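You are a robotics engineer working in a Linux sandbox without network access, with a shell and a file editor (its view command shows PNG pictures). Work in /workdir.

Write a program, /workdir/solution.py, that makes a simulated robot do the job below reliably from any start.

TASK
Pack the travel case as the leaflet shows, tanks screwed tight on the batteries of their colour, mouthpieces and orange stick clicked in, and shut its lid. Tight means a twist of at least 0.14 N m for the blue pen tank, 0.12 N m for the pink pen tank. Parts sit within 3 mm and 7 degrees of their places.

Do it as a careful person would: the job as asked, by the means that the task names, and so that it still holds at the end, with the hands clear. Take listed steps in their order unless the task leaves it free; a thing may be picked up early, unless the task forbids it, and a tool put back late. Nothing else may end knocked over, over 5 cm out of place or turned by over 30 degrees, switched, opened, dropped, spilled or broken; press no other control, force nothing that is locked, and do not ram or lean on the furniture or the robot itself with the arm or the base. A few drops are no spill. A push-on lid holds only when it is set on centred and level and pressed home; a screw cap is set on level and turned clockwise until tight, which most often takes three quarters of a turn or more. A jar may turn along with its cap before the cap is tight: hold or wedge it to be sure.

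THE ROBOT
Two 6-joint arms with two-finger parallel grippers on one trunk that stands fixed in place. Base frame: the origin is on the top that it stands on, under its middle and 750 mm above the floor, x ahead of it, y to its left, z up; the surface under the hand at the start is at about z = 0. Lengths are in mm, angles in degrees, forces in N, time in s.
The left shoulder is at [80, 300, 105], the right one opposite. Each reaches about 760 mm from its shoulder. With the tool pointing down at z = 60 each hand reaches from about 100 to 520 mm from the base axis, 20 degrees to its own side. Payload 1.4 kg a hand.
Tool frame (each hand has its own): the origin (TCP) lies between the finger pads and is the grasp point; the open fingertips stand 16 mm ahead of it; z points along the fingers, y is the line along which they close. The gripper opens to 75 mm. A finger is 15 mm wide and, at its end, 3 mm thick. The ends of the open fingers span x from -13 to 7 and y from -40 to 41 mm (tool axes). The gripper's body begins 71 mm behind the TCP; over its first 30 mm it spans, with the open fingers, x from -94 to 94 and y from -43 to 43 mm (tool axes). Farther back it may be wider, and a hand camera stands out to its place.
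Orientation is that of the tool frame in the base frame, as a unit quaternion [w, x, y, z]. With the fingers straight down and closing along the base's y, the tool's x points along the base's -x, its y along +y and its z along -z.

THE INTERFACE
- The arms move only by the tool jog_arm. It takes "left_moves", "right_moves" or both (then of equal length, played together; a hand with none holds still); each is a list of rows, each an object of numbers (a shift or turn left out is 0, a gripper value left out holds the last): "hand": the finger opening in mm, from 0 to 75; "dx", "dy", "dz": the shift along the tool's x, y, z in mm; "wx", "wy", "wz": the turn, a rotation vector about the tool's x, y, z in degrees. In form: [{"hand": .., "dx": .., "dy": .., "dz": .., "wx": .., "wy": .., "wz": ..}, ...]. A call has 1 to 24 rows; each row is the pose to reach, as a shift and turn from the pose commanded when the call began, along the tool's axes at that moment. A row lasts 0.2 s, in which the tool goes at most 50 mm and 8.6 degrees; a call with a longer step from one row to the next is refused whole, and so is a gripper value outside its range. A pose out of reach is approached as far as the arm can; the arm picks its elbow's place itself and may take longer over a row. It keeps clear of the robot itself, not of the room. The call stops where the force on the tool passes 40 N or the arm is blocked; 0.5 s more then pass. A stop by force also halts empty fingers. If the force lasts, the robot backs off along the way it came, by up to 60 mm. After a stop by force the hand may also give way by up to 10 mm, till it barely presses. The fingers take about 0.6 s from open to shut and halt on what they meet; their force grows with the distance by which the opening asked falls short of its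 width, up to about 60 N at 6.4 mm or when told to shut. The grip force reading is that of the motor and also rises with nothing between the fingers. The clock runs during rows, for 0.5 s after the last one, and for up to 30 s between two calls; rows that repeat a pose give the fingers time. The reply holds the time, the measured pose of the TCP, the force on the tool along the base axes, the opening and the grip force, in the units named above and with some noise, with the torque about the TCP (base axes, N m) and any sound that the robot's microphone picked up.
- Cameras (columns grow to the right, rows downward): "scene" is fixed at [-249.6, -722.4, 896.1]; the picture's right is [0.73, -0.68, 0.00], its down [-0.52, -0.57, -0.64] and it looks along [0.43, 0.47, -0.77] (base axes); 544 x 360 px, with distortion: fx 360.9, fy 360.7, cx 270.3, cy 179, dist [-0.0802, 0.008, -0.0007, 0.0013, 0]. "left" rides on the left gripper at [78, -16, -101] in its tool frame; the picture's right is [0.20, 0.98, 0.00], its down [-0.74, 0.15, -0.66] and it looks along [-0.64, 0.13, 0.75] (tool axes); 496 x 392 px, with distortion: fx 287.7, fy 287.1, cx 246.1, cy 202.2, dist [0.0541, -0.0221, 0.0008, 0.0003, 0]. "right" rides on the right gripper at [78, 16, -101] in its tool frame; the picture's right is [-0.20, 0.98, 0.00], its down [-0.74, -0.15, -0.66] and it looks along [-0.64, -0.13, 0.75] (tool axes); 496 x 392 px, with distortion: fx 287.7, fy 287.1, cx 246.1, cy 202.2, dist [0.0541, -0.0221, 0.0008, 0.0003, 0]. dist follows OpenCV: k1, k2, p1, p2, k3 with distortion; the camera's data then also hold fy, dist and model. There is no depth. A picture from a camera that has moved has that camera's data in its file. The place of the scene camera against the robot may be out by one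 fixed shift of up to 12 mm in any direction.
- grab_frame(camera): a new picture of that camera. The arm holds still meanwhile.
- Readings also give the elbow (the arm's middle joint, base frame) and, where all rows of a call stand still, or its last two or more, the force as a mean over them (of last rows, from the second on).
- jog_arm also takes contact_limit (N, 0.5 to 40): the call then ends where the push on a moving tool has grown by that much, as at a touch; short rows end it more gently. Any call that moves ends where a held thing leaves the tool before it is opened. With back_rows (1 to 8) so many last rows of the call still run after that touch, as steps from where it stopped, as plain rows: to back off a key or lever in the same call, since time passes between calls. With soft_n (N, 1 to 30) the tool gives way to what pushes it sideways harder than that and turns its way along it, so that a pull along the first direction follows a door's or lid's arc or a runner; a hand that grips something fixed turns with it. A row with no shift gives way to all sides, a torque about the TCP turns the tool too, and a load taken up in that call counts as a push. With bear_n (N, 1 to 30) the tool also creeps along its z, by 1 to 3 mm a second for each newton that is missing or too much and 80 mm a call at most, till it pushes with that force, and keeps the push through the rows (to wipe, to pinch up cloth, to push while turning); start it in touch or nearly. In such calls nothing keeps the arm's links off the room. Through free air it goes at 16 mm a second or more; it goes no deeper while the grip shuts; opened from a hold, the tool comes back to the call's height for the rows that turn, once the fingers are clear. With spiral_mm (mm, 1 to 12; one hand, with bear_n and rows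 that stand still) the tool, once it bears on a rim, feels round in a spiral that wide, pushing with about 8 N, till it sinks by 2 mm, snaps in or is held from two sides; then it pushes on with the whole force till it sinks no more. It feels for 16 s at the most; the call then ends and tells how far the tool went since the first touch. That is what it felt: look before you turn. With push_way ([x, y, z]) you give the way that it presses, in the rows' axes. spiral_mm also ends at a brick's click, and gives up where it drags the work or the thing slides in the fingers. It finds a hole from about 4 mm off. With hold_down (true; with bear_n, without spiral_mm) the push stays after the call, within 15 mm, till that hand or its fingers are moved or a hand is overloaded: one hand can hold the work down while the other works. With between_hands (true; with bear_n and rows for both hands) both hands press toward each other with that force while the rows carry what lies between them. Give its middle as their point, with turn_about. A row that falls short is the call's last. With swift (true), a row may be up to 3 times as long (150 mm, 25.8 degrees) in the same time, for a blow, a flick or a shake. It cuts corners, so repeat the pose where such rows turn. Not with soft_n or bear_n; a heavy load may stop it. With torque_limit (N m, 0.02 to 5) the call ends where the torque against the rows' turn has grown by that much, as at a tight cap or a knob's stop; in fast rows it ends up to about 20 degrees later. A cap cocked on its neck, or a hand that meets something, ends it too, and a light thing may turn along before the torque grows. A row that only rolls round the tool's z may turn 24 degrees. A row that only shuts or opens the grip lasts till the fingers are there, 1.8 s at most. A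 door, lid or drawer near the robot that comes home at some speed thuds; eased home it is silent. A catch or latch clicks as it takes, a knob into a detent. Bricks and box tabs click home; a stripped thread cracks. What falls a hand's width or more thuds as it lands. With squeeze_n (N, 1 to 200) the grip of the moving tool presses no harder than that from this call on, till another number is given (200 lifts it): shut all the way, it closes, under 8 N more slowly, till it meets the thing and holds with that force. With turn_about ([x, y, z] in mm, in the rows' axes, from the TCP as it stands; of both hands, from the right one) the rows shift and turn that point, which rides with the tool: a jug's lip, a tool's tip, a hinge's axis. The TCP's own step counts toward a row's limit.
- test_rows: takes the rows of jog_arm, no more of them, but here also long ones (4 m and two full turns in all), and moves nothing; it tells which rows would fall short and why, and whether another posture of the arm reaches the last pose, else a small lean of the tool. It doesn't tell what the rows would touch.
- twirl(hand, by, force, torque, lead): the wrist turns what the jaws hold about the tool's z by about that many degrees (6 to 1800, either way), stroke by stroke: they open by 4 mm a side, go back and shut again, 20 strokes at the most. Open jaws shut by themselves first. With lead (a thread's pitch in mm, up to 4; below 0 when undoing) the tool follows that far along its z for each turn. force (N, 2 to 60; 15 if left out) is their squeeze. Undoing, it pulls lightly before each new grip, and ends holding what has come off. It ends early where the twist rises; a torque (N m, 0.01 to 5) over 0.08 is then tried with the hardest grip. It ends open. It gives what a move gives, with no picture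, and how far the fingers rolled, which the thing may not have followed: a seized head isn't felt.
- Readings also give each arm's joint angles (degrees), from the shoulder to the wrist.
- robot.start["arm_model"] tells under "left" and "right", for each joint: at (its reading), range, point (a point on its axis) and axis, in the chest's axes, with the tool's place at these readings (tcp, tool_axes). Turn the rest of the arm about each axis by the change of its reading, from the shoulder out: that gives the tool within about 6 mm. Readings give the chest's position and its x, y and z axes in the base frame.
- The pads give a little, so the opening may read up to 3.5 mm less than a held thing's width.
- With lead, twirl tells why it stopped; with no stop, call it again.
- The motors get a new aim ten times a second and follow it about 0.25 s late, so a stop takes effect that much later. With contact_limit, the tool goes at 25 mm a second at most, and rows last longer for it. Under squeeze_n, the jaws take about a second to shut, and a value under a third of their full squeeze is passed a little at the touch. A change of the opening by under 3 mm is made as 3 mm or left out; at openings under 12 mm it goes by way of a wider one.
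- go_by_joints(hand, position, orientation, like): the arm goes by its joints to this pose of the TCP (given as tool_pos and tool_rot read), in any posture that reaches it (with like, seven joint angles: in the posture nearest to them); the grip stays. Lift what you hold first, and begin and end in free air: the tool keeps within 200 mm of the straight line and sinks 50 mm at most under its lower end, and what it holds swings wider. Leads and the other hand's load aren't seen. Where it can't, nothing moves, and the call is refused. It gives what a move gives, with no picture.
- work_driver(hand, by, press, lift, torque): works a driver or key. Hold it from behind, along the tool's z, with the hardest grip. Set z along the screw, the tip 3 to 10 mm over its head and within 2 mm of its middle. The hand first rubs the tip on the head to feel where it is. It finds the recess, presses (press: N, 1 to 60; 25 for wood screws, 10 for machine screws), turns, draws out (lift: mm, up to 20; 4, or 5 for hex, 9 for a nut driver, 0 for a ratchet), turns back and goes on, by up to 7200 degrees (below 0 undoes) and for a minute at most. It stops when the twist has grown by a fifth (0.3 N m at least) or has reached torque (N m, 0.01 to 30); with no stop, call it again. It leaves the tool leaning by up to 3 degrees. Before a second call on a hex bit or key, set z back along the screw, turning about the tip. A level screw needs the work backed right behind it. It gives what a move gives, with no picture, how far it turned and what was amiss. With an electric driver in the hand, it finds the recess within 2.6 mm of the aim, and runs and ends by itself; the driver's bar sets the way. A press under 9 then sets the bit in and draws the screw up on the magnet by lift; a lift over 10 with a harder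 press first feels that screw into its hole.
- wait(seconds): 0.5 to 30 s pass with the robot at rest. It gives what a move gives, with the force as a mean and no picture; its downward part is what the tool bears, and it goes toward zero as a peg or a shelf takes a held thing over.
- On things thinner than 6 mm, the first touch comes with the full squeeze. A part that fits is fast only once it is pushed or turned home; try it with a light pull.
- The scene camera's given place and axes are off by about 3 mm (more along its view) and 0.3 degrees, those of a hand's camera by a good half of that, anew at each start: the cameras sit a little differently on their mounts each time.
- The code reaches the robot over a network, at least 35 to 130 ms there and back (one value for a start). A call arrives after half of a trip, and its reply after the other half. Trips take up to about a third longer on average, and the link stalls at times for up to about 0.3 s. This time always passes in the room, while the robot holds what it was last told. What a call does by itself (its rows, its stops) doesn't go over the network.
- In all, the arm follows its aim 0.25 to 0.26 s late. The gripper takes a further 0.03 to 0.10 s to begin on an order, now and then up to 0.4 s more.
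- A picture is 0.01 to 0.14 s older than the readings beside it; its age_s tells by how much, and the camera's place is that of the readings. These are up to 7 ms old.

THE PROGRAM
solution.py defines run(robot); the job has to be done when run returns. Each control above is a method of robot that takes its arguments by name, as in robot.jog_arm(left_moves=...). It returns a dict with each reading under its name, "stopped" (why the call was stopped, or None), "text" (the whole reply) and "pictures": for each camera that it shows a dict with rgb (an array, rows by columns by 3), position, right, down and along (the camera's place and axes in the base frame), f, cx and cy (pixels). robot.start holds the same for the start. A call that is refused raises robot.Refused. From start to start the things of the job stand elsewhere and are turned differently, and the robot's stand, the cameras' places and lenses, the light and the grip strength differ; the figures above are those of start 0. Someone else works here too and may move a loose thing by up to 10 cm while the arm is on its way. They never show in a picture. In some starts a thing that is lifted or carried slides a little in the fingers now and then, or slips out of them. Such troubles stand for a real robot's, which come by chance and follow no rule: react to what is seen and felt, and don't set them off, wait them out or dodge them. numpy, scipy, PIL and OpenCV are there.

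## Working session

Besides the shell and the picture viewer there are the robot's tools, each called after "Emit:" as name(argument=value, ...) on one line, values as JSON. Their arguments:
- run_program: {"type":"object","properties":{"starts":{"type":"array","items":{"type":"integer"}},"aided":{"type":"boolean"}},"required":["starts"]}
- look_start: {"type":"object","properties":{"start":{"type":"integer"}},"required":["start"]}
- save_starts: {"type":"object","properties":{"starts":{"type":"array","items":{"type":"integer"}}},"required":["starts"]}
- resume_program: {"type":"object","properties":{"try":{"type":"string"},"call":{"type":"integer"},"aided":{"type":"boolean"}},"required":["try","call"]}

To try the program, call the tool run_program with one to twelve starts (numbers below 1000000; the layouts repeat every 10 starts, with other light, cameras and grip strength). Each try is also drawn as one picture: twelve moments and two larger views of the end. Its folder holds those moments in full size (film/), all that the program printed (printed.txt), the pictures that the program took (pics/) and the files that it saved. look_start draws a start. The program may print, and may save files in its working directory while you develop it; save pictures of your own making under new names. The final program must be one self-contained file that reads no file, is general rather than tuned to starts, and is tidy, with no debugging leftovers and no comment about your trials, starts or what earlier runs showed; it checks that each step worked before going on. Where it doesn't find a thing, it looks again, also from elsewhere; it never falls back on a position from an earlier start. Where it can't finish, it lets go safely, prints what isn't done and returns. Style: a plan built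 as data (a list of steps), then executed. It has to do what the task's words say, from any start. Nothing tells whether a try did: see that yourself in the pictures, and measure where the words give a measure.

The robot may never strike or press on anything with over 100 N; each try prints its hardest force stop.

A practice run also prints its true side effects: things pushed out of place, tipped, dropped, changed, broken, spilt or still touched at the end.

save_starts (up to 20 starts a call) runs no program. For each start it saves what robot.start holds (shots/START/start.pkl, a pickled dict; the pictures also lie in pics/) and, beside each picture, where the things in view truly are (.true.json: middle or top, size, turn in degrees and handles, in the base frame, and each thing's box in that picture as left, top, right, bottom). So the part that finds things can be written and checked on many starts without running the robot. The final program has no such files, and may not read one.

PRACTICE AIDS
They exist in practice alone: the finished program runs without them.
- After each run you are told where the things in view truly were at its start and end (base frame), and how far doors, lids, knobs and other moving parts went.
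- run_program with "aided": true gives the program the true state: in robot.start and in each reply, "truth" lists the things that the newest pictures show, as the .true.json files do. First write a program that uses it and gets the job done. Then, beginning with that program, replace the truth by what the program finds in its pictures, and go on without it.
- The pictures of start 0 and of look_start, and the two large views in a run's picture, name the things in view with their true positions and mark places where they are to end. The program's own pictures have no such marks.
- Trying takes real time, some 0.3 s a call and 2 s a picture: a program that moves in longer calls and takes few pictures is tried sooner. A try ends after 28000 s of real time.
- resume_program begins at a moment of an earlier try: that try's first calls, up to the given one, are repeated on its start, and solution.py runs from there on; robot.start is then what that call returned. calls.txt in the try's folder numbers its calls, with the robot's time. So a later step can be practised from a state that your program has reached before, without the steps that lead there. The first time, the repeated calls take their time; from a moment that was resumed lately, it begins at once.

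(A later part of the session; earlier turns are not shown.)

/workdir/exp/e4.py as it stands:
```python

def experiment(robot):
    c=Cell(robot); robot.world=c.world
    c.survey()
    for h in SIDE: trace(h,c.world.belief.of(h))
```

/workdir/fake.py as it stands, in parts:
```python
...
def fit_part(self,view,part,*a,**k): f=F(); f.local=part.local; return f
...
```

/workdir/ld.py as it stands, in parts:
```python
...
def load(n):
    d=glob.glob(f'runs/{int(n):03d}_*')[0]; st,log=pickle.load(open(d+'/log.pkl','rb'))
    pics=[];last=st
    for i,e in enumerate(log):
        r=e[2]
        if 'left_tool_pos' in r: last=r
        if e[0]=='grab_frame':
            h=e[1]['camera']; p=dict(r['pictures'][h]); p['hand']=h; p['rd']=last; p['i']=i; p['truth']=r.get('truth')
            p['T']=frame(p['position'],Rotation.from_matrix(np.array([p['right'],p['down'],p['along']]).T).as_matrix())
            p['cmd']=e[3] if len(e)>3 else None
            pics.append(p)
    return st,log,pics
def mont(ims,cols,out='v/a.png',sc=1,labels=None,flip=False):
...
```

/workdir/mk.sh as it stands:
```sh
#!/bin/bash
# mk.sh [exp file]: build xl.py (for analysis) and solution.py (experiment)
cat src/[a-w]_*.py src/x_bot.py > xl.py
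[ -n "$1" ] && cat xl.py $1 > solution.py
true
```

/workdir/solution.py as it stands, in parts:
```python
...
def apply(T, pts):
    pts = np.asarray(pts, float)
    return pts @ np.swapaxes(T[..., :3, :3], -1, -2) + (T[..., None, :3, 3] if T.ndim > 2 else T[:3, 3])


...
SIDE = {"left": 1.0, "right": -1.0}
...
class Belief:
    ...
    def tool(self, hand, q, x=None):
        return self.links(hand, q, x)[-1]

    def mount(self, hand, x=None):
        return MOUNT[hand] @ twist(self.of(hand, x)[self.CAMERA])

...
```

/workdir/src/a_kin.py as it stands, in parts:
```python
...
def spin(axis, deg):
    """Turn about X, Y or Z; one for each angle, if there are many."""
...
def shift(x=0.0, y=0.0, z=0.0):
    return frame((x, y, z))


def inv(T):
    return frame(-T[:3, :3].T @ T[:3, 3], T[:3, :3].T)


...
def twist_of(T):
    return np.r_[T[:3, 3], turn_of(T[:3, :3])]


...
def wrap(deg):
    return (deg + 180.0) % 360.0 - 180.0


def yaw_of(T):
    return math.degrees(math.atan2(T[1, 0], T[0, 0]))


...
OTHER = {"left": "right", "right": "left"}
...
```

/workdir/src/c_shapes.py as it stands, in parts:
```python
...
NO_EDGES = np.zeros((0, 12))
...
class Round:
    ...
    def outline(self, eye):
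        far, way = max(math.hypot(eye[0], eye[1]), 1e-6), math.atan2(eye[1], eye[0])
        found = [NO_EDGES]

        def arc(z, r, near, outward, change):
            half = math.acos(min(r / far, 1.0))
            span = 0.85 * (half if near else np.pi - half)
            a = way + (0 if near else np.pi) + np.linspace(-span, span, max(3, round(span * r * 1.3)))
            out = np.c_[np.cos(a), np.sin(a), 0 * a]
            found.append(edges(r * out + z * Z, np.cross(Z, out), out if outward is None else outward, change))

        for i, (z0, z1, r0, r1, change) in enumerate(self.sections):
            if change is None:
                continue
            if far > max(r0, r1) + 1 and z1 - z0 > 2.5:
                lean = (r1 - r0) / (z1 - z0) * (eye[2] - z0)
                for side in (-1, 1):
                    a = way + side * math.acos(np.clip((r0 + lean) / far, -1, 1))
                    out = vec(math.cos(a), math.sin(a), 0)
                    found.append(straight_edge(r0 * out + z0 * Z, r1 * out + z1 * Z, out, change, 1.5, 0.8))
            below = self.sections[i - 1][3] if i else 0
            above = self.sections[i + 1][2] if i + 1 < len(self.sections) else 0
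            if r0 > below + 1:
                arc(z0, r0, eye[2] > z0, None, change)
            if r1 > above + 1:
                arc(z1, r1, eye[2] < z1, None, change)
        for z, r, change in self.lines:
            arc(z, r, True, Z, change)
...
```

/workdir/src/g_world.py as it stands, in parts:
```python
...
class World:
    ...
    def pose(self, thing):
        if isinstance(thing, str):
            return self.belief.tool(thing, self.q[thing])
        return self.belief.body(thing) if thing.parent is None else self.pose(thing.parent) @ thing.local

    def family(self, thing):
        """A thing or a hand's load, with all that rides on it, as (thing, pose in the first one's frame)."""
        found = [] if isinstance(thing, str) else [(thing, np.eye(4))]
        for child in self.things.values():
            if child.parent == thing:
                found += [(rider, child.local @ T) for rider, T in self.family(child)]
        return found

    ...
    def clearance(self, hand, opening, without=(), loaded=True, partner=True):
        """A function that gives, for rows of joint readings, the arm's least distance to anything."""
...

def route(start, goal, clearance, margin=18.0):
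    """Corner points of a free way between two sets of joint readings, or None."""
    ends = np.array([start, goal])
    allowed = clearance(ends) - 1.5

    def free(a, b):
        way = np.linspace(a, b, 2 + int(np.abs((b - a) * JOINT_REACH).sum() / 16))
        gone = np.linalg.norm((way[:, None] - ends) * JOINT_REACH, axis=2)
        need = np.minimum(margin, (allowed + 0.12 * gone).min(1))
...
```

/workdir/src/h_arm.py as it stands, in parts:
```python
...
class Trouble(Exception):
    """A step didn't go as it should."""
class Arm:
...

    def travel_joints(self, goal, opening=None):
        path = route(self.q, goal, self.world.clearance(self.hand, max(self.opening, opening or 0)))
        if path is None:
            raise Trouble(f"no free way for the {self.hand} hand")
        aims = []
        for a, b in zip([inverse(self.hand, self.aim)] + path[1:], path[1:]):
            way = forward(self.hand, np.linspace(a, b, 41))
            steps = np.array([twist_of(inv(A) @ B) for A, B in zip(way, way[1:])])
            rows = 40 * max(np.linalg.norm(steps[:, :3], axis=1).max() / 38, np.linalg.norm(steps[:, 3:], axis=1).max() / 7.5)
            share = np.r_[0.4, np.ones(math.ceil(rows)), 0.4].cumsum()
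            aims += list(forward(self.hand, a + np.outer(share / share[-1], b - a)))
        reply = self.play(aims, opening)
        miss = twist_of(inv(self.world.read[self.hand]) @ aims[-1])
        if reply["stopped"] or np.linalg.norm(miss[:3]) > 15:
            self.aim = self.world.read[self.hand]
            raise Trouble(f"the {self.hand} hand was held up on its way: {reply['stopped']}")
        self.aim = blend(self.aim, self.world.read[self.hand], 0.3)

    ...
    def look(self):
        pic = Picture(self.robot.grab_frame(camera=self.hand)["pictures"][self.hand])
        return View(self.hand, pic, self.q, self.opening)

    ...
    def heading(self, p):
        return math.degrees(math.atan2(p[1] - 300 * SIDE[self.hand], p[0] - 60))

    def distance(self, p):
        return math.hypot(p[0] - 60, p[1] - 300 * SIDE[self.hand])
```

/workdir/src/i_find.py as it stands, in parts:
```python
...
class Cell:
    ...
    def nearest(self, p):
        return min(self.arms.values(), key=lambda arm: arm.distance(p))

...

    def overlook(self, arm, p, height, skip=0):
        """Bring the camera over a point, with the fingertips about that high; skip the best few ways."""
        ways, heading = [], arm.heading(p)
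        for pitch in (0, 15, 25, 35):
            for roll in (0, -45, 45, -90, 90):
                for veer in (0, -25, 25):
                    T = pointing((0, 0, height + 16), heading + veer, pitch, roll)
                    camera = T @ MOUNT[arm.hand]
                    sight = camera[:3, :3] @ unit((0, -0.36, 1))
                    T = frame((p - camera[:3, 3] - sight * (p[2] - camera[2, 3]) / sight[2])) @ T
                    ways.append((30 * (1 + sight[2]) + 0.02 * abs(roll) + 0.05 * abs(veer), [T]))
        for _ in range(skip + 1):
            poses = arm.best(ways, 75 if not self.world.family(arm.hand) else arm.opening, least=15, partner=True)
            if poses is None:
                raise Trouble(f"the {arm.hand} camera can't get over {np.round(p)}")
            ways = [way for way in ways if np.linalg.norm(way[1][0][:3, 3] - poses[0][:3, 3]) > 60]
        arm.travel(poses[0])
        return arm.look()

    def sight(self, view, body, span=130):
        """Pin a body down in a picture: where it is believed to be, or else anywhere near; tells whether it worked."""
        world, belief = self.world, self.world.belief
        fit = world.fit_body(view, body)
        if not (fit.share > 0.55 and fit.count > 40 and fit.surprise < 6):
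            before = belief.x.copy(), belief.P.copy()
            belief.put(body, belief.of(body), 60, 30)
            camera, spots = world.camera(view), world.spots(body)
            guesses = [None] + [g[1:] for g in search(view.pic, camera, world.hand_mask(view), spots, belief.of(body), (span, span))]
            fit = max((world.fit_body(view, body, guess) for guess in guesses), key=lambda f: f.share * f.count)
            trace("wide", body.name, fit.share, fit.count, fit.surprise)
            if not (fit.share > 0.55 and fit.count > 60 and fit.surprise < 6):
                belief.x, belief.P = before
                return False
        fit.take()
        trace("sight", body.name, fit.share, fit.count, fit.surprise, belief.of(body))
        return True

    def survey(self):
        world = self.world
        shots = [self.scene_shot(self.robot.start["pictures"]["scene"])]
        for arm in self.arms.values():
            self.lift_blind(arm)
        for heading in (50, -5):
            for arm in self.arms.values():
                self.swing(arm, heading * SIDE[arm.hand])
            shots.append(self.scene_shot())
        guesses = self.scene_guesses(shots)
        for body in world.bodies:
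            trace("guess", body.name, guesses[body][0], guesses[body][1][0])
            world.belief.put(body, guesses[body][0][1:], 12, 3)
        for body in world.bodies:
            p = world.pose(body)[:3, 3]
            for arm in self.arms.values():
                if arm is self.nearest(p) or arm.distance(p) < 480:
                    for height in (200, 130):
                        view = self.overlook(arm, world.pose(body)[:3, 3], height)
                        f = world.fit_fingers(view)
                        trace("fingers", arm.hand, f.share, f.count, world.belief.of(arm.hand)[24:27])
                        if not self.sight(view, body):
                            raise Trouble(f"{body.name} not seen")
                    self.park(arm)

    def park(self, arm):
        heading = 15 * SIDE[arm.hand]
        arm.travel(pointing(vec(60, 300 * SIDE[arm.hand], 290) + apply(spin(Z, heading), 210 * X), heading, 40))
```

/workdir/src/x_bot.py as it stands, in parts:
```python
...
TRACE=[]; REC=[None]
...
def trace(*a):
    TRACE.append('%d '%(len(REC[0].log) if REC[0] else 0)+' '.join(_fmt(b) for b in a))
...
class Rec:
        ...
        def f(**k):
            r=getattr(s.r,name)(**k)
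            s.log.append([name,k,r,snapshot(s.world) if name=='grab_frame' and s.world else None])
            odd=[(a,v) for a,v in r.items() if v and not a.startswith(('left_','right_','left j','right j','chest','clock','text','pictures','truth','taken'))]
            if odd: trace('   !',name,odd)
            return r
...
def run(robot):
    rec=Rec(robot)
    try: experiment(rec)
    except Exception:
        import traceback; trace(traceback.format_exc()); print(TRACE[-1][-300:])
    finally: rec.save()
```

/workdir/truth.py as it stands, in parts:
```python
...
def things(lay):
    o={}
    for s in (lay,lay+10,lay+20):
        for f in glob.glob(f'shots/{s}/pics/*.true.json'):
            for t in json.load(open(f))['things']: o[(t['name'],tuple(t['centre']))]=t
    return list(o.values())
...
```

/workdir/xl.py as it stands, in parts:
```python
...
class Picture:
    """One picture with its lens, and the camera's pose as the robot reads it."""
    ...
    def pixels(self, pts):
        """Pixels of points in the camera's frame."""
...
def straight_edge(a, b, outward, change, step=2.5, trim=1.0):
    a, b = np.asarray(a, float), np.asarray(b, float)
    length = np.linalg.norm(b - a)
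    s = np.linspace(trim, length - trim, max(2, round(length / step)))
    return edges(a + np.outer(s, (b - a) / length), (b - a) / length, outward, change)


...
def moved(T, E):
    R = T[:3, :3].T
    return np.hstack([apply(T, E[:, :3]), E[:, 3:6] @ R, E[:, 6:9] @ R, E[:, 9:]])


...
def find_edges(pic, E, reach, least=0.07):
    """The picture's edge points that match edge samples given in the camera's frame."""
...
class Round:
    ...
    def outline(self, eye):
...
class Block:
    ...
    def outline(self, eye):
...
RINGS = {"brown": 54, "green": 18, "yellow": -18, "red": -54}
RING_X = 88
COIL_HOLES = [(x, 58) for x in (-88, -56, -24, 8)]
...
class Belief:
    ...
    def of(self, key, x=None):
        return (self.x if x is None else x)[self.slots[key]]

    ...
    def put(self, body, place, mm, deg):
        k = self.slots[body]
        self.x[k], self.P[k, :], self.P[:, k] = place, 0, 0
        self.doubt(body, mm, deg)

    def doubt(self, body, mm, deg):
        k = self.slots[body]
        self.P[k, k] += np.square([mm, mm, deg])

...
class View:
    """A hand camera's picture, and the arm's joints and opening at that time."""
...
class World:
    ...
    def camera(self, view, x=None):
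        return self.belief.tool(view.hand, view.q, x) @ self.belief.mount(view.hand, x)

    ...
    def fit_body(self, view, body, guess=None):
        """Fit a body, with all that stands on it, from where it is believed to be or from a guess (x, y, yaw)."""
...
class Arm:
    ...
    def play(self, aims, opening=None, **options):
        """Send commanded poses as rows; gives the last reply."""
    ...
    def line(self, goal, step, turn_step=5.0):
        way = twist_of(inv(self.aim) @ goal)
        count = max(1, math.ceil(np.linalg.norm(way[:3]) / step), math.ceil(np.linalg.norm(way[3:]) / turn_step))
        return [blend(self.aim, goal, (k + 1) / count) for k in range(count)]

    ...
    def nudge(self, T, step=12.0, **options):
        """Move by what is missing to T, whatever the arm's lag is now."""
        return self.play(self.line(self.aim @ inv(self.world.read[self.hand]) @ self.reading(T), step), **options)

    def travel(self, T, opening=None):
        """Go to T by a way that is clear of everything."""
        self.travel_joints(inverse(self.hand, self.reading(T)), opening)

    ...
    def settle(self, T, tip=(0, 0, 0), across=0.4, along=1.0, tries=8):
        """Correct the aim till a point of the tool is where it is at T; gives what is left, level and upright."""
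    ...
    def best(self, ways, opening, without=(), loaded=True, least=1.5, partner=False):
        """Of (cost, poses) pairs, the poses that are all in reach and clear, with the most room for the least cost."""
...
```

```bash
cd /workdir && python3 - <<'E'
s=open('src/i_find.py').read()
a=s.index('    def overlook'); b=s.index('    def sight')
s=s[:a]+'''    def overlook(self, arm, T, half, distance, margin, seed=0):
        """Take a picture of a level patch (pose T, half sizes) from about that distance, keeping a margin to everything."""
        rng, belief = np.random.default_rng(seed), self.world.belief
        q = rng.uniform((-50, -55, 60, 20, 50, -105), (50, 60, 160, 84, 130, 105), (30000, 6))
        q[:, 0] -= SIDE[arm.hand] * arm.heading(T[:3, 3])
        q = q[(np.abs(q[:, 1:4].sum(1) - 155) < 40) & (q[:, 0] > -130) & (q[:, 0] < 150)]
        cameras = belief.tool(arm.hand, q) @ belief.mount(arm.hand)
        patch = apply(T, [(a * half[0], b * half[1], 20) for a in (-1, -0.35, 0.35, 1) for b in (-1, -0.35, 0.35, 1)])
        sights = patch - cameras[:, None, :3, 3]
        far = np.linalg.norm(sights, axis=2)
        u, v, w = np.moveaxis(sights @ cameras[:, :3, :3], 2, 0)
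        shown = (np.abs(u) < 0.75 * w) & (v > -0.62 * w) & (v < (-0.15 + 0.35 * (np.abs(u) < 0.25 * w)) * w)
        merit = shown.mean(1) - 0.8 * np.abs(np.log(far.mean(1) / distance)) - 0.8 * (sights[..., 2] / far).mean(1)
        q = q[np.argsort(-merit)[:400]]
        opening = arm.opening if self.world.family(arm.hand) else 75
        q = q[self.world.clearance(arm.hand, opening)(q) > margin]
        if not len(q):
            raise Trouble(f"the {arm.hand} camera can't get over {np.round(T[:3, 3])}")
        arm.travel_joints(q[0], opening if opening == 75 else None, margin)
        return arm.look()

'''+s[b:]
s=s.replace('''                    for height in (200, 130):
                        view = self.overlook(arm, world.pose(body)[:3, 3], height)''','''                    for distance, margin in ((300, 50), (220, 25)):
                        view = self.overlook(arm, world.pose(body), (90, 65), distance, margin)''')
s=s.replace('''                    self.park(arm)

''','''                    if arm is not self.nearest(p):
                        self.park(arm)
''' + '\n').replace("            p = world.pose(body)[:3, 3]\n            for arm in self.arms.values():","            p = world.pose(body)[:3, 3]\n            for arm in sorted(self.arms.values(), key=lambda arm: arm.distance(p)):").replace('''                    if arm is not self.nearest(p):
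                        self.park(arm)''','''                    self.park(arm)''')
open('src/i_find.py','w').write(s)
s=open('src/h_arm.py').read()
s=s.replace("def travel_joints(self, goal, opening=None):","def travel_joints(self, goal, opening=None, margin=18.0):").replace("max(self.opening, opening or 0)))","max(self.opening, opening or 0)), margin)")
open('src/h_arm.py','w').write(s)
s=open('src/g_world.py').read()
s=s.replace("clearance, margin=18.0","clearance, margin")
open('src/g_world.py','w').write(s)
s=open('src/x_bot.py').read()
s=s.replace("print(TRACE[-1][-300:])","print(' | '.join(l.strip() for l in TRACE[-1].split('\\n') if l.strip().startswith('File')).replace('File \"solution.py\", ','')[-200:],TRACE[-1].strip().split('\\n')[-1])")
open('src/x_bot.py','w').write(s)
E
./mk.sh exp/e4.py; python3 fake.py 0 1 2 3 4 5 6 7 8 9; rm -f log.pkl
```

```text
0 calls 24 pics 10 robot s 74 cpu 3.5
1 calls 24 pics 10 robot s 64 cpu 3.4
2 calls 22 pics 10 robot s 58 cpu 3.0
3 calls 26 pics 10 robot s 80 cpu 4.0
4 calls 25 pics 10 robot s 72 cpu 3.1
5 calls 25 pics 10 robot s 73 cpu 3.4
6 calls 24 pics 10 robot s 66 cpu 3.2
7 calls 25 pics 10 robot s 75 cpu 2.9
8 calls 24 pics 10 robot s 66 cpu 5.5
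9 calls 24 pics 10 robot s 62 cpu 4.0
```

Emit:
run_program(starts=[0,2,7], aided=true)

```text
start 0: the program ran to its end; ended at 55 s after 23 calls; force stops 0; side effects: none; picture: runs/011_start0/film.png
truly, at the start (base frame, mm): travel case middle [213.0, -240.0, 11.0], turned -87.0 degrees; blue pen battery middle [207.0, 108.0, 41.0], turned -92.0 degrees; pink pen battery middle [205.0, 58.0, 41.0], turned -92.0 degrees; white wall plug middle [192.0, -17.0, 27.0], turned 178.0 degrees; short car plug middle [132.0, -492.0, 21.0], turned -178.0 degrees; tobacco refill middle [231.0, -511.0, 27.0], turned -88.0 degrees; brass pen coil middle [179.0, -421.0, 18.0], turned -88.0 degrees; menthol refill middle [227.0, -420.0, 27.0], turned -88.0 degrees; brass pen coil middle [180.0, -467.0, 18.0], turned -88.0 degrees; vanilla refill middle [229.0, -465.0, 27.0], turned -88.0 degrees; brass pen coil middle [182.0, -513.0, 18.0], turned -88.0 degrees; cherry refill middle [233.0, -557.0, 27.0], turned -88.0 degrees; brass pen coil middle [184.0, -559.0, 18.0], turned -88.0 degrees; blue pen tank middle [158.0, 60.0, 31.0], turned -92.0 degrees; pink pen tank middle [160.0, 110.0, 31.0], turned -92.0 degrees; orange charging stick middle [117.0, -14.0, 29.0], turned 178.0 degrees
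truly, at the end (base frame, mm): travel case middle [213.0, -240.0, 11.0], turned -87.0 degrees; blue pen battery middle [207.0, 108.0, 41.0], turned -92.0 degrees; pink pen battery middle [205.0, 58.0, 41.0], turned -92.0 degrees; white wall plug middle [192.0, -17.0, 27.0], turned 178.0 degrees; short car plug middle [132.0, -492.0, 21.0], turned -178.0 degrees; tobacco refill middle [231.0, -511.0, 27.0], turned -88.0 degrees; brass pen coil middle [179.0, -421.0, 18.0], turned -88.0 degrees; menthol refill middle [227.0, -420.0, 27.0], turned -88.0 degrees; brass pen coil middle [180.0, -467.0, 18.0], turned -88.0 degrees; vanilla refill middle [229.0, -465.0, 27.0], turned -88.0 degrees; brass pen coil middle [182.0, -513.0, 18.0], turned -88.0 degrees; cherry refill middle [233.0, -557.0, 27.0], turned -88.0 degrees; brass pen coil middle [184.0, -559.0, 18.0], turned -88.0 degrees; blue pen tank middle [158.0, 60.0, 31.0], turned -92.0 degrees; black mouthpiece middle [112.0, 111.0, 24.0], turned -92.0 degrees; pink pen tank middle [160.0, 110.0, 31.0], turned -92.0 degrees
truly, parts that move: travel case lid turns from 0 (shut) to 112 (open) degrees: 112 at the start, 112 to 112 on the way, 112 at the end
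line 1253, in run | line 1260, in experiment | line 1217, in survey <run_path>.Trouble: pen parts holder not seen

start 2: the program ran to its end; ended at 80 s after 33 calls; force stops 0; side effects: none; picture: runs/011_start2/film.png
truly, at the start (base frame, mm): travel case middle [195.0, 41.0, 11.0], turned 97.0 degrees; blue pen battery middle [181.0, -315.0, 41.0], turned 96.0 degrees; pink pen battery middle [176.0, -266.0, 41.0], turned 96.0 degrees; white wall plug middle [177.0, -190.0, 27.0], turned 6.0 degrees; short car plug middle [279.0, 288.0, 21.0], turned -5.0 degrees; tobacco refill middle [183.0, 319.0, 27.0], turned 85.0 degrees; menthol refill middle [176.0, 227.0, 27.0], turned 85.0 degrees; brass pen coil middle [228.0, 269.0, 18.0], turned 85.0 degrees; vanilla refill middle [179.0, 273.0, 27.0], turned 85.0 degrees; brass pen coil middle [232.0, 315.0, 18.0], turned 85.0 degrees; cherry refill middle [187.0, 365.0, 27.0], turned 85.0 degrees; brass pen coil middle [236.0, 361.0, 18.0], turned 85.0 degrees; blue pen tank middle [222.0, -260.0, 31.0], turned 96.0 degrees; pink pen tank middle [228.0, -310.0, 31.0], turned 96.0 degrees; orange charging stick middle [252.0, -181.0, 29.0], turned 6.0 degrees; refill holder middle [229.0, 292.0, 7.0], turned 85.0 degrees
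truly, at the end (base frame, mm): travel case middle [195.0, 41.0, 11.0], turned 97.0 degrees; blue pen battery middle [181.0, -315.0, 41.0], turned 96.0 degrees; pink pen battery middle [176.0, -266.0, 41.0], turned 96.0 degrees; white wall plug middle [177.0, -190.0, 27.0], turned 6.0 degrees; short car plug middle [279.0, 288.0, 21.0], turned -5.0 degrees; tobacco refill middle [183.0, 319.0, 27.0], turned 85.0 degrees; brass pen coil middle [224.0, 223.0, 18.0], turned 85.0 degrees; menthol refill middle [176.0, 227.0, 27.0], turned 85.0 degrees; brass pen coil middle [228.0, 269.0, 18.0], turned 85.0 degrees; vanilla refill middle [179.0, 273.0, 27.0], turned 85.0 degrees; brass pen coil middle [232.0, 315.0, 18.0], turned 85.0 degrees; cherry refill middle [187.0, 365.0, 27.0], turned 85.0 degrees; brass pen coil middle [236.0, 361.0, 18.0], turned 85.0 degrees; blue pen tank middle [222.0, -260.0, 31.0], turned 96.0 degrees; pink pen tank middle [228.0, -310.0, 31.0], turned 96.0 degrees; orange charging stick middle [252.0, -181.0, 29.0], turned 6.0 degrees
truly, parts that move: travel case lid turns from 0 (shut) to 112 (open) degrees: 112 at the start, 112 to 112 on the way, 112 at the end

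start 7: the program ran to its end; ended at 51 s after 26 calls; force stops 0; side effects: none; picture: runs/011_start7/film.png
truly, at the start (base frame, mm): travel case middle [201.0, -70.0, 11.0], turned 86.0 degrees; blue pen battery middle [182.0, -415.0, 41.0], turned 88.0 degrees; pink pen battery middle [184.0, -365.0, 41.0], turned 88.0 degrees; white wall plug middle [197.0, -290.0, 27.0], turned -2.0 degrees; short car plug middle [272.0, 196.0, 21.0], turned 3.0 degrees; tobacco refill middle [173.0, 214.0, 27.0], turned 93.0 degrees; brass pen coil middle [227.0, 125.0, 18.0], turned 93.0 degrees; menthol refill middle [178.0, 122.0, 27.0], turned 93.0 degrees; brass pen coil middle [225.0, 171.0, 18.0], turned 93.0 degrees; vanilla refill middle [176.0, 168.0, 27.0], turned 93.0 degrees; brass pen coil middle [222.0, 217.0, 18.0], turned 93.0 degrees; cherry refill middle [171.0, 260.0, 27.0], turned 93.0 degrees; blue pen tank middle [231.0, -366.0, 31.0], turned 88.0 degrees; black mouthpiece middle [277.0, -418.0, 24.0], turned 88.0 degrees; pink pen tank middle [229.0, -416.0, 31.0], turned 88.0 degrees; black mouthpiece middle [279.0, -368.0, 24.0], turned 88.0 degrees
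truly, at the end (base frame, mm): travel case middle [201.0, -70.0, 11.0], turned 86.0 degrees; blue pen battery middle [182.0, -415.0, 41.0], turned 88.0 degrees; pink pen battery middle [184.0, -365.0, 41.0], turned 88.0 degrees; white wall plug middle [197.0, -290.0, 27.0], turned -2.0 degrees; short car plug middle [272.0, 196.0, 21.0], turned 3.0 degrees; tobacco refill middle [173.0, 214.0, 27.0], turned 93.0 degrees; brass pen coil middle [227.0, 125.0, 18.0], turned 93.0 degrees; menthol refill middle [178.0, 122.0, 27.0], turned 93.0 degrees; brass pen coil middle [225.0, 171.0, 18.0], turned 93.0 degrees; vanilla refill middle [176.0, 168.0, 27.0], turned 93.0 degrees; brass pen coil middle [222.0, 217.0, 18.0], turned 93.0 degrees; cherry refill middle [171.0, 260.0, 27.0], turned 93.0 degrees; blue pen tank middle [231.0, -366.0, 31.0], turned 88.0 degrees; black mouthpiece middle [277.0, -418.0, 24.0], turned 88.0 degrees; pink pen tank middle [229.0, -416.0, 31.0], turned 88.0 degrees; black mouthpiece middle [279.0, -368.0, 24.0], turned 88.0 degrees
line 1253, in run | line 1260, in experiment | line 1217, in survey <run_path>.Trouble: pen parts holder not seen
```

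```bash
cd /workdir && cat > an.py <<'E'
from ld import *
class Run:
    def __init__(s,n,start=None):
        s.d=glob.glob(f'runs/{int(n):03d}_*'+('' if start is None else f'start{start}'))[0]; s.st,s.log=pickle.load(open(s.d+'/log.pkl','rb'))
        s.pics=[i for i,e in enumerate(s.log) if e[0]=='grab_frame' and e[1]['camera']!='scene']
    def world(s,i):
        w=World(s.st); S=s.log[i][3]; w.belief.x=S['x'].copy(); w.belief.P=S['P'].astype(float); w.q=dict(S['q']); w.opening=dict(S['opening'])
        for n,(p,l) in S['things'].items():
            if n in w.things: w.things[n].parent=w.things.get(p,p); w.things[n].local=l
        h=s.log[i][1]['camera']; return w,View(h,Picture(s.log[i][2]['pictures'][h]),w.q[h],w.opening[h])
    def rgb(s,i): return s.log[i][2]['pictures'][s.log[i][1]['camera']]['rgb']
def overlay(view,fits,sc=2,crop=None,gamma=.75):
    "fits: list of camera-frame edge arrays; green = matched, red = not"
    im=cv2.resize((255*(view.pic.rgb/255)**gamma).astype(np.uint8),None,fx=sc,fy=sc,interpolation=cv2.INTER_CUBIC)
    for E in fits:
        if not len(E): continue
        uv=view.pic.pixels(E[:,:3]); t,n,w=find_edges(view.pic,E,2); ok=(w>0)&(np.abs(np.sum((t-uv)*n,1))<.8)
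        for p,o in zip(uv,ok):
            x,y=np.rint((p+.5)*sc-.5).astype(int); im[max(y,0):y+1+(sc>2),max(x,0):x+1+(sc>2)]=(0,255,0) if o else (255,0,0)
    if crop: im=im[crop[1]*sc:crop[3]*sc,crop[0]*sc:crop[2]*sc]
    return im
def edges_of(w,view,thing,pose=None):
    pose=inv(w.camera(view))@w.pose(thing) if pose is None else pose
    return moved(pose,w.outline(view,w.family(thing))(pose))
E
cat runs/011_start0/trace.txt runs/011_start2/trace.txt runs/011_start7/trace.txt | grep -v '^  \|^$\|Trace' | cut -c1-200
```

```text
12 guess case [0.42 218.00 -231.00 272.00] 0.31
12 guess pen parts holder [0.21 161.00 51.00 270.00] 0.17
12 guess refill holder [0.44 182.00 -483.00 272.00] 0.09
14 fingers right 0.88 90 [2.06 1.46 2.00]
14 wide case 1.00 429 0.83
14 sight case 1.00 429 0.83 [222.04 -241.78 271.31]
17 fingers right 0.81 83 [2.07 1.38 2.03]
17 sight case 0.99 432 1.47 [224.41 -237.58 273.16]
20 fingers left 0.96 98 [-0.46 -0.43 -0.35]
20 wide pen parts holder 0.64 380 0.72
20 sight pen parts holder 0.64 380 0.72 [152.05 39.44 269.78]
23 fingers left 0.97 99 [-0.48 -0.49 -0.31]
23 wide pen parts holder 0.52 299 0.84
<run_path>.Trouble: pen parts holder not seen
12 guess case [0.49 200.00 51.00 96.00] 0.32
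12 guess pen parts holder [0.41 224.00 -231.00 96.00] 0.16
12 guess refill holder [0.52 233.00 303.00 86.00] 0.10
14 fingers left 0.88 90 [-0.71 -0.14 0.83]
14 wide case 1.00 406 0.39
14 sight case 1.00 406 0.39 [198.43 40.26 96.38]
16 fingers left 0.96 98 [-0.65 -0.14 0.83]
16 sight case 1.00 407 1.82 [197.29 39.42 96.17]
19 fingers right 0.99 101 [-0.30 -0.75 0.10]
19 wide case 1.00 474 0.62
19 sight case 1.00 474 0.62 [192.62 39.47 97.76]
21 fingers right 0.75 76 [-0.37 -0.76 0.11]
21 sight case 0.93 420 1.64 [193.40 41.83 97.46]
24 fingers right 0.91 93 [-0.40 -0.81 0.12]
24 wide pen parts holder 0.60 301 0.50
24 sight pen parts holder 0.60 301 0.50 [215.37 -243.45 97.16]
27 fingers right 0.81 83 [-0.42 -0.81 0.11]
27 sight pen parts holder 0.57 291 2.43 [214.67 -243.30 96.31]
30 fingers left 0.90 92 [-0.61 -0.17 0.82]
30 wide refill holder 0.62 274 1.10
30 sight refill holder 0.62 274 1.10 [234.07 292.21 85.13]
32 fingers left 0.79 81 [-0.60 -0.16 0.82]
32 sight refill holder 0.58 261 1.99 [232.29 292.23 85.53]
33 left [-0.30 -1.24 0.53 -1.37 -0.23 0.39 0.00 0.18 0.04 0.53 0.23 0.00 0.01 -0.00 -0.01 -0.01 -0.03 -0.01 0.00 0.01 -0.38 0.17 -0.41 0.00 -0.63 -0.14 0.82 0.03 -0.07 0.01]
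33 right [-0.58 0.60 0.13 0.80 0.63 0.76 0.00 0.03 -0.00 -0.06 0.37 0.00 0.00 0.00 0.00 -0.01 -0.04 0.01 0.01 0.01 0.04 -0.05 -0.50 -0.01 -0.40 -0.74 0.11 -0.02 0.05 -0.07]
12 guess case [0.48 203.00 -63.00 84.00] 0.32
12 guess pen parts holder [0.52 239.00 -345.00 86.00] 0.21
12 guess refill holder [0.45 230.00 195.00 92.00] 0.10
14 fingers right 0.80 82 [1.41 -1.20 0.61]
14 wide case 1.00 457 0.37
14 sight case 1.00 457 0.37 [204.97 -69.64 86.98]
16 fingers right 0.97 99 [1.40 -1.25 0.63]
16 sight case 1.00 489 0.93 [207.91 -68.52 85.99]
19 fingers left 0.99 101 [-0.91 1.11 -1.14]
19 wide case 1.00 441 1.58
19 sight case 1.00 441 1.58 [201.03 -66.51 87.65]
21 fingers left 0.95 97 [-0.91 1.03 -1.14]
21 sight case 1.00 438 1.50 [199.54 -67.52 87.06]
24 fingers right 0.85 87 [1.39 -1.24 0.63]
24 sight pen parts holder 0.83 513 1.20 [237.30 -347.74 86.56]
26 fingers right 0.85 87 [1.38 -1.22 0.63]
26 wide pen parts holder 0.50 284 1.08
<run_path>.Trouble: pen parts holder not seen
```

```bash
cd /workdir && cat > t.py <<'E'
from an import *
ims=[]
for st,i,name in ((0,22,'pen parts holder'),(2,31,'refill holder')):
    R=Run(11,st); w,v=R.world(i); b=w.things[name]
    w.belief.put(b,w.belief.of(b),30,15); f=w.fit_body(v,b,w.belief.of(b)); print(f.share,f.count)
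    ims.append(overlay(v,[edges_of(w,v,b,f.pose)],3,(0,0,496,230)))
mont(ims,1)
E
python3 t.py
```

```text
0.5113043478260869 294
0.5825892857142857 261
```

View /workdir/v/a.png

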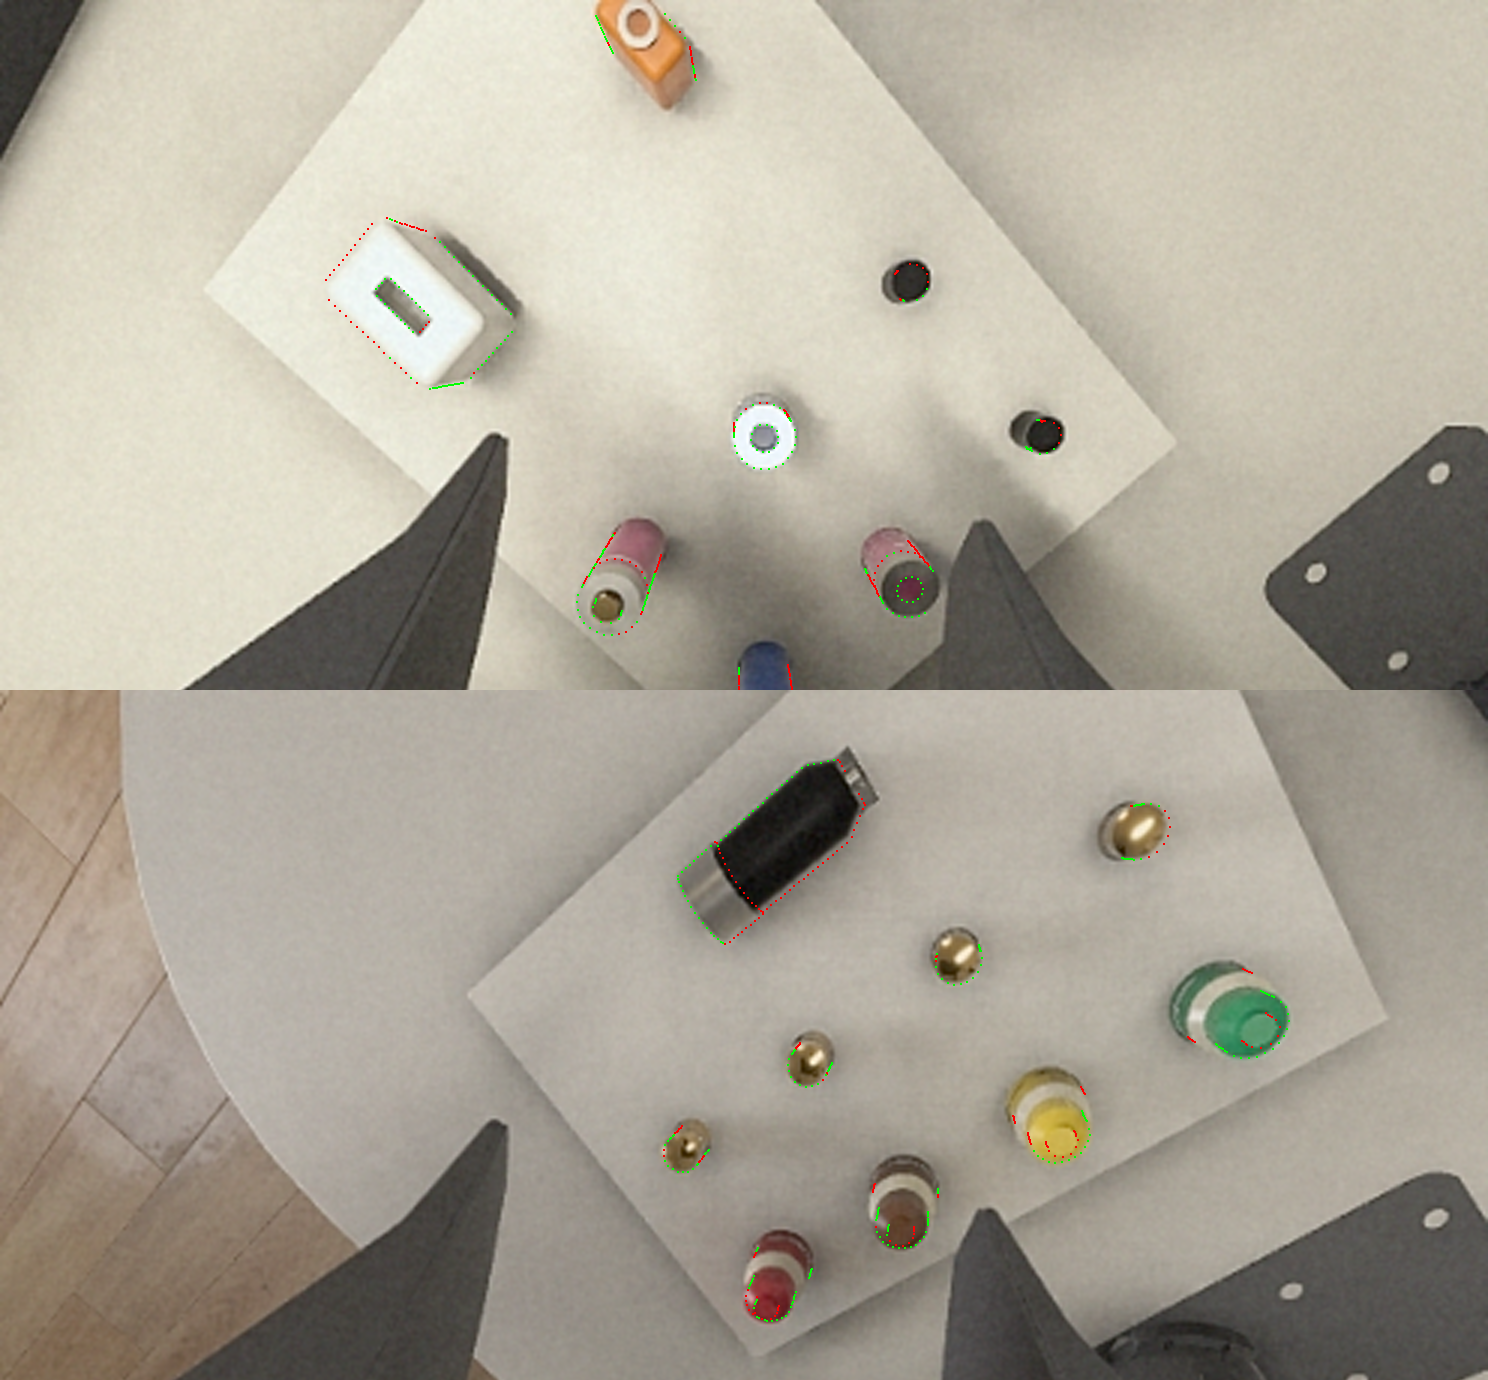

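```bash
cd /workdir && python3 - <<'E'
s=open('src/c_shapes.py').read()
s=s.replace("found.append(straight_edge(r0 * out + z0 * Z, r1 * out + z1 * Z, out, change, 1.5, 0.8))","found.append(straight_edge(r0 * out + z0 * Z, r1 * out + z1 * Z, out, change, step, 0.8))")
s=s.replace("""        found = [NO_EDGES]

        def arc""","""        found, step = [NO_EDGES], 1.5 * np.linalg.norm(eye) / far

        def arc""")
s=s.replace("if far > max(r0, r1) + 1 and z1 - z0 > 2.5:","if far > max(r0, r1) + 1 and z1 - z0 > 1.5 * step:")
open('src/c_shapes.py','w').write(s)
s=open('src/i_find.py').read()
s=s.replace("fit.share > 0.55","fit.share > 0.42")
open('src/i_find.py','w').write(s)
E
cat > src/j_hands.py <<'E'


# ---------------------------------------------------------------- taking and setting parts

FINGERTIP = 16.3


def from_above(height):
    """The tool's pose in a part's frame when its fingertips reach down to that height on the part."""
    return shift(z=height + FINGERTIP) @ spin(Y, 180)


def raised(T, mm):
    return shift(z=mm) @ T


class Hands(Cell):
    def body_of(self, thing):
        while isinstance(thing.parent, Thing):
            thing = thing.parent
        return thing

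    def see(self, arm, body):
        view = arm.look()
        if not self.sight(view, body):
            raise Trouble(f"the {body.name} isn't where it was")
        return view

    def pick(self, arm, part, grips, width, force, lift):
        world, body = self.world, self.body_of(part)
        opening, hover = width + 18, 28
        ways = [(0.02 * abs(wrap(yaw_of(world.pose(part) @ G) - arm.heading(world.pose(part)[:3, 3]) - 180)),
                 [world.pose(part) @ G, raised(world.pose(part) @ G, max(hover, lift))]) for G in grips]
        poses = arm.best(ways, opening, [part])
        if poses is None:
            raise Trouble(f"no room to take the {part.name}")
        grip = inv(world.pose(part)) @ poses[0]
        arm.travel(raised(poses[0], hover), opening)
        for gap in (hover, 0):
            if gap == 0:
                arm.nudge(world.pose(part) @ grip, 6)
            arm.settle(raised(world.pose(part) @ grip, gap), across=0.6)
            view = self.see(arm, body)
            fit = world.fit_part(view, part, (0.5, 0.5, 0.1), (0.5, 0.5, 0.5))
            trace("part", part.name, fit.share, fit.count, twist_of(inv(part.local) @ fit.local), "tool miss", twist_of(inv(arm.pose) @ raised(world.pose(part) @ grip, gap)))
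            arm.settle(raised(world.pose(part) @ grip, gap), across=0.5)
        before = arm.pose
        got = arm.grip(0, force)
        trace("grip", got, twist_of(inv(before) @ arm.pose))
        part.parent, part.local = arm.hand, inv(arm.pose) @ world.pose(part)
        world.belief.doubt(body, 0.5, 0.3)
        arm.nudge(raised(arm.pose, lift), 5)
        self.see_load(arm.look(), part)

    def see_load(self, view, part):
        fit = self.world.fit_part(view, part, (0.7, 0.7, 0.5), (1.5, 1.5, 1.5))
        trace("load", part.name, fit.share, fit.count, twist_of(inv(part.local) @ fit.local), fit.local[:3, 3], fit.local[:3, 2] * 57.3)
        if fit.share > 0.4:
            part.local = fit.local
        return fit
E
cat > exp/e5.py <<'E'

def peg(c,arm,part,x,y,mode):
    w=c.world; case=c.things['case']
    def goal(gap,yaw): return w.pose(case)@shift(x,y,22+gap)@spin(Z,yaw)@inv(part.local)
    ways=[(0.02*abs(wrap(yaw_of(goal(0,a))-arm.heading(goal(0,a)[:3,3])-180)),[goal(-8,a),goal(30,a)]) for a in range(0,360,10)]
    poses=arm.best(ways,arm.opening+8,loaded=False); yaw=yaw_of(inv(w.pose(case))@poses[0]@part.local)
    arm.travel(goal(25,yaw))
    for gap in (25,4,4,2):
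        r=arm.settle(goal(gap,yaw),part.local[:3,3],across=.35 if gap<10 else 1); v=c.see(arm,case); c.see_load(v,part)
        trace('at',gap,r,(inv(w.pose(case))@w.pose(part))[:3,3]-(x,y,22))
    arm.settle(goal(2,yaw),part.local[:3,3],across=.35)
    def where(t): trace(t,(inv(w.pose(case))@w.pose(part))[:3,3]-(x,y,22),w.force[arm.hand],arm.opening)
    where('ready')
    if mode==0:
        for k in range(9):
            arm.play(arm.line(raised(arm.aim,-2),1)); where('step')
            if (inv(arm.aim)@w.read[arm.hand])[2,3]<-3.5: break
    else:
        arm.play([arm.aim]*3,bear_n=6,**({'spiral_mm':3} if mode==2 else {})); arm.aim=w.read[arm.hand]; where('bear'); trace(c.robot.log[-1][2]['text'][:200].split('clock')[0])
    v=c.see(arm,case); c.see_load(v,part); where('in')
    part.parent,part.local=case,inv(w.pose(case))@w.pose(part)
    arm.grip(arm.opening+12); arm.nudge(raised(arm.pose,35),8); v=c.see(arm,case)
    f=w.fit_part(v,part,(.3,.3,4),(1,1,1)); trace('set',f.share,f.local[:3,3])
def experiment(robot):
    c=Hands(robot); robot.world=w=c.world; T=c.things
    c.survey()
    A=c.nearest(w.pose(T['refill holder'])[:3,3]); B=c.arms[OTHER[A.hand]]
    rnd=lambda h:[spin(Z,a)@from_above(h) for a in range(0,360,10)]
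    for k in range(3):
        p=T['coil %d'%(k+1)]; c.pick(A,p,rnd(15),11,30,30); peg(c,A,p,*COIL_HOLES[k+1],k)
    for k,col in enumerate(('brown','green','yellow')):
        p=T[col+' refill']; c.pick(A,p,rnd(31),14,30,45); peg(c,A,p,RING_X,RINGS[col],k)
    c.park(A)
    for n,h,wd,l,g in (('pink tank',27,14,25,0),('blue mouthpiece',8,9,20,0),('stick',22,10,22,1),('wall plug',32,22,28,1)):
        p=T[n]; par,loc=p.parent,p.local
        c.pick(B,p,rnd(h) if not g else [spin(Z,a)@from_above(h) for a in (0,180)],wd,40,l)
        B.nudge(raised(B.pose,-l+3),4); B.play([B.aim]*3,bear_n=4); B.aim=w.read[B.hand]; trace('back',(inv(w.pose(par))@w.pose(p))[:3,3])
        B.grip(wd+16); p.parent,p.local=par,loc; B.nudge(raised(B.pose,35),8)
    c.park(B)
E
./mk.sh exp/e5.py; python3 fake.py 0 2; rm -f log.pkl
```

```text
0 calls 161 pics 76 robot s 280 cpu 12.5
2 calls 153 pics 76 robot s 237 cpu 7.2
```

Emit:
run_program(starts=[0], aided=true)

```text
start 0: the program ran to its end; ended at 92 s after 41 calls; force stops 0; side effects: none; picture: runs/012_start0/film.png
truly, at the start (base frame, mm): travel case middle [213.0, -240.0, 11.0], turned -87.0 degrees; blue pen battery middle [207.0, 108.0, 41.0], turned -92.0 degrees; pink pen battery middle [205.0, 58.0, 41.0], turned -92.0 degrees; white wall plug middle [192.0, -17.0, 27.0], turned 178.0 degrees; short car plug middle [132.0, -492.0, 21.0], turned -178.0 degrees; tobacco refill middle [231.0, -511.0, 27.0], turned -88.0 degrees; brass pen coil middle [179.0, -421.0, 18.0], turned -88.0 degrees; menthol refill middle [227.0, -420.0, 27.0], turned -88.0 degrees; brass pen coil middle [180.0, -467.0, 18.0], turned -88.0 degrees; vanilla refill middle [229.0, -465.0, 27.0], turned -88.0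 degrees; brass pen coil middle [182.0, -513.0, 18.0], turned -88.0 degrees; cherry refill middle [233.0, -557.0, 27.0], turned -88.0 degrees; brass pen coil middle [184.0, -559.0, 18.0], turned -88.0 degrees; blue pen tank middle [158.0, 60.0, 31.0], turned -92.0 degrees; pink pen tank middle [160.0, 110.0, 31.0], turned -92.0 degrees; orange charging stick middle [117.0, -14.0, 29.0], turned 178.0 degrees
truly, at the end (base frame, mm): travel case middle [213.0, -240.0, 11.0], turned -87.0 degrees; blue pen battery middle [207.0, 108.0, 41.0], turned -92.0 degrees; pink pen battery middle [205.0, 58.0, 41.0], turned -92.0 degrees; white wall plug middle [192.0, -17.0, 27.0], turned 178.0 degrees; short car plug middle [132.0, -492.0, 21.0], turned -178.0 degrees; tobacco refill middle [231.0, -511.0, 27.0], turned -88.0 degrees; brass pen coil middle [179.0, -421.0, 18.0], turned -88.0 degrees; menthol refill middle [227.0, -420.0, 27.0], turned -88.0 degrees; brass pen coil middle [180.0, -467.0, 18.0], turned -88.0 degrees; vanilla refill middle [229.0, -465.0, 27.0], turned -88.0 degrees; brass pen coil middle [182.0, -513.0, 18.0], turned -88.0 degrees; cherry refill middle [233.0, -557.0, 27.0], turned -88.0 degrees; brass pen coil middle [184.0, -559.0, 18.0], turned -88.0 degrees; blue pen tank middle [158.0, 60.0, 31.0], turned -92.0 degrees; black mouthpiece middle [112.0, 111.0, 24.0], turned -92.0 degrees; pink pen tank middle [160.0, 110.0, 31.0], turned -92.0 degrees
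truly, parts that move: travel case lid turns from 0 (shut) to 112 (open) degrees: 112 at the start, 112 to 112 on the way, 112 at the end
line 1313, in run | line 1346, in experiment | line 1265, in pick | line 1248, in see <run_path>.Trouble: the refill holder isn't where it was
```

```bash
cd /workdir && tail -n 22 runs/012_start0/trace.txt | grep -v '^  \|^$\|Trace' | cut -c1-200; cat > t.py <<'E'
from an import *
R=Run(12); ims=[]
for i in R.pics[-1:]:
    w,v=R.world(i); b=w.things['refill holder']; f=w.fit_body(v,b); print(i,f.share,f.count,f.surprise)
    ims.append(overlay(v,[edges_of(w,v,b,f.pose)],2))
mont(ims,1)
E
python3 t.py
```

```text
27 sight pen parts holder 0.62 242 1.53 [163.25 40.16 267.30]
30 fingers right 0.84 86 [1.98 1.36 2.00]
30 wide refill holder 0.67 184 2.00
30 sight refill holder 0.67 184 2.00 [191.80 -487.78 271.93]
32 fingers right 0.97 99 [1.96 1.32 2.01]
32 sight refill holder 0.60 153 2.24 [193.87 -486.90 272.55]
37 sight refill holder 0.47 69 1.40 [193.48 -486.75 272.52]
37 part coil 1 0.35 7 [0.02 -0.01 0.00 0.02 0.01 -0.00] tool miss [0.59 -0.41 -0.26 0.10 -0.05 -0.01]
41 wide refill holder 0.41 42 0.13
<run_path>.Trouble: the refill holder isn't where it was
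40 0.38461538461538464 40 1.0556750571097067
```

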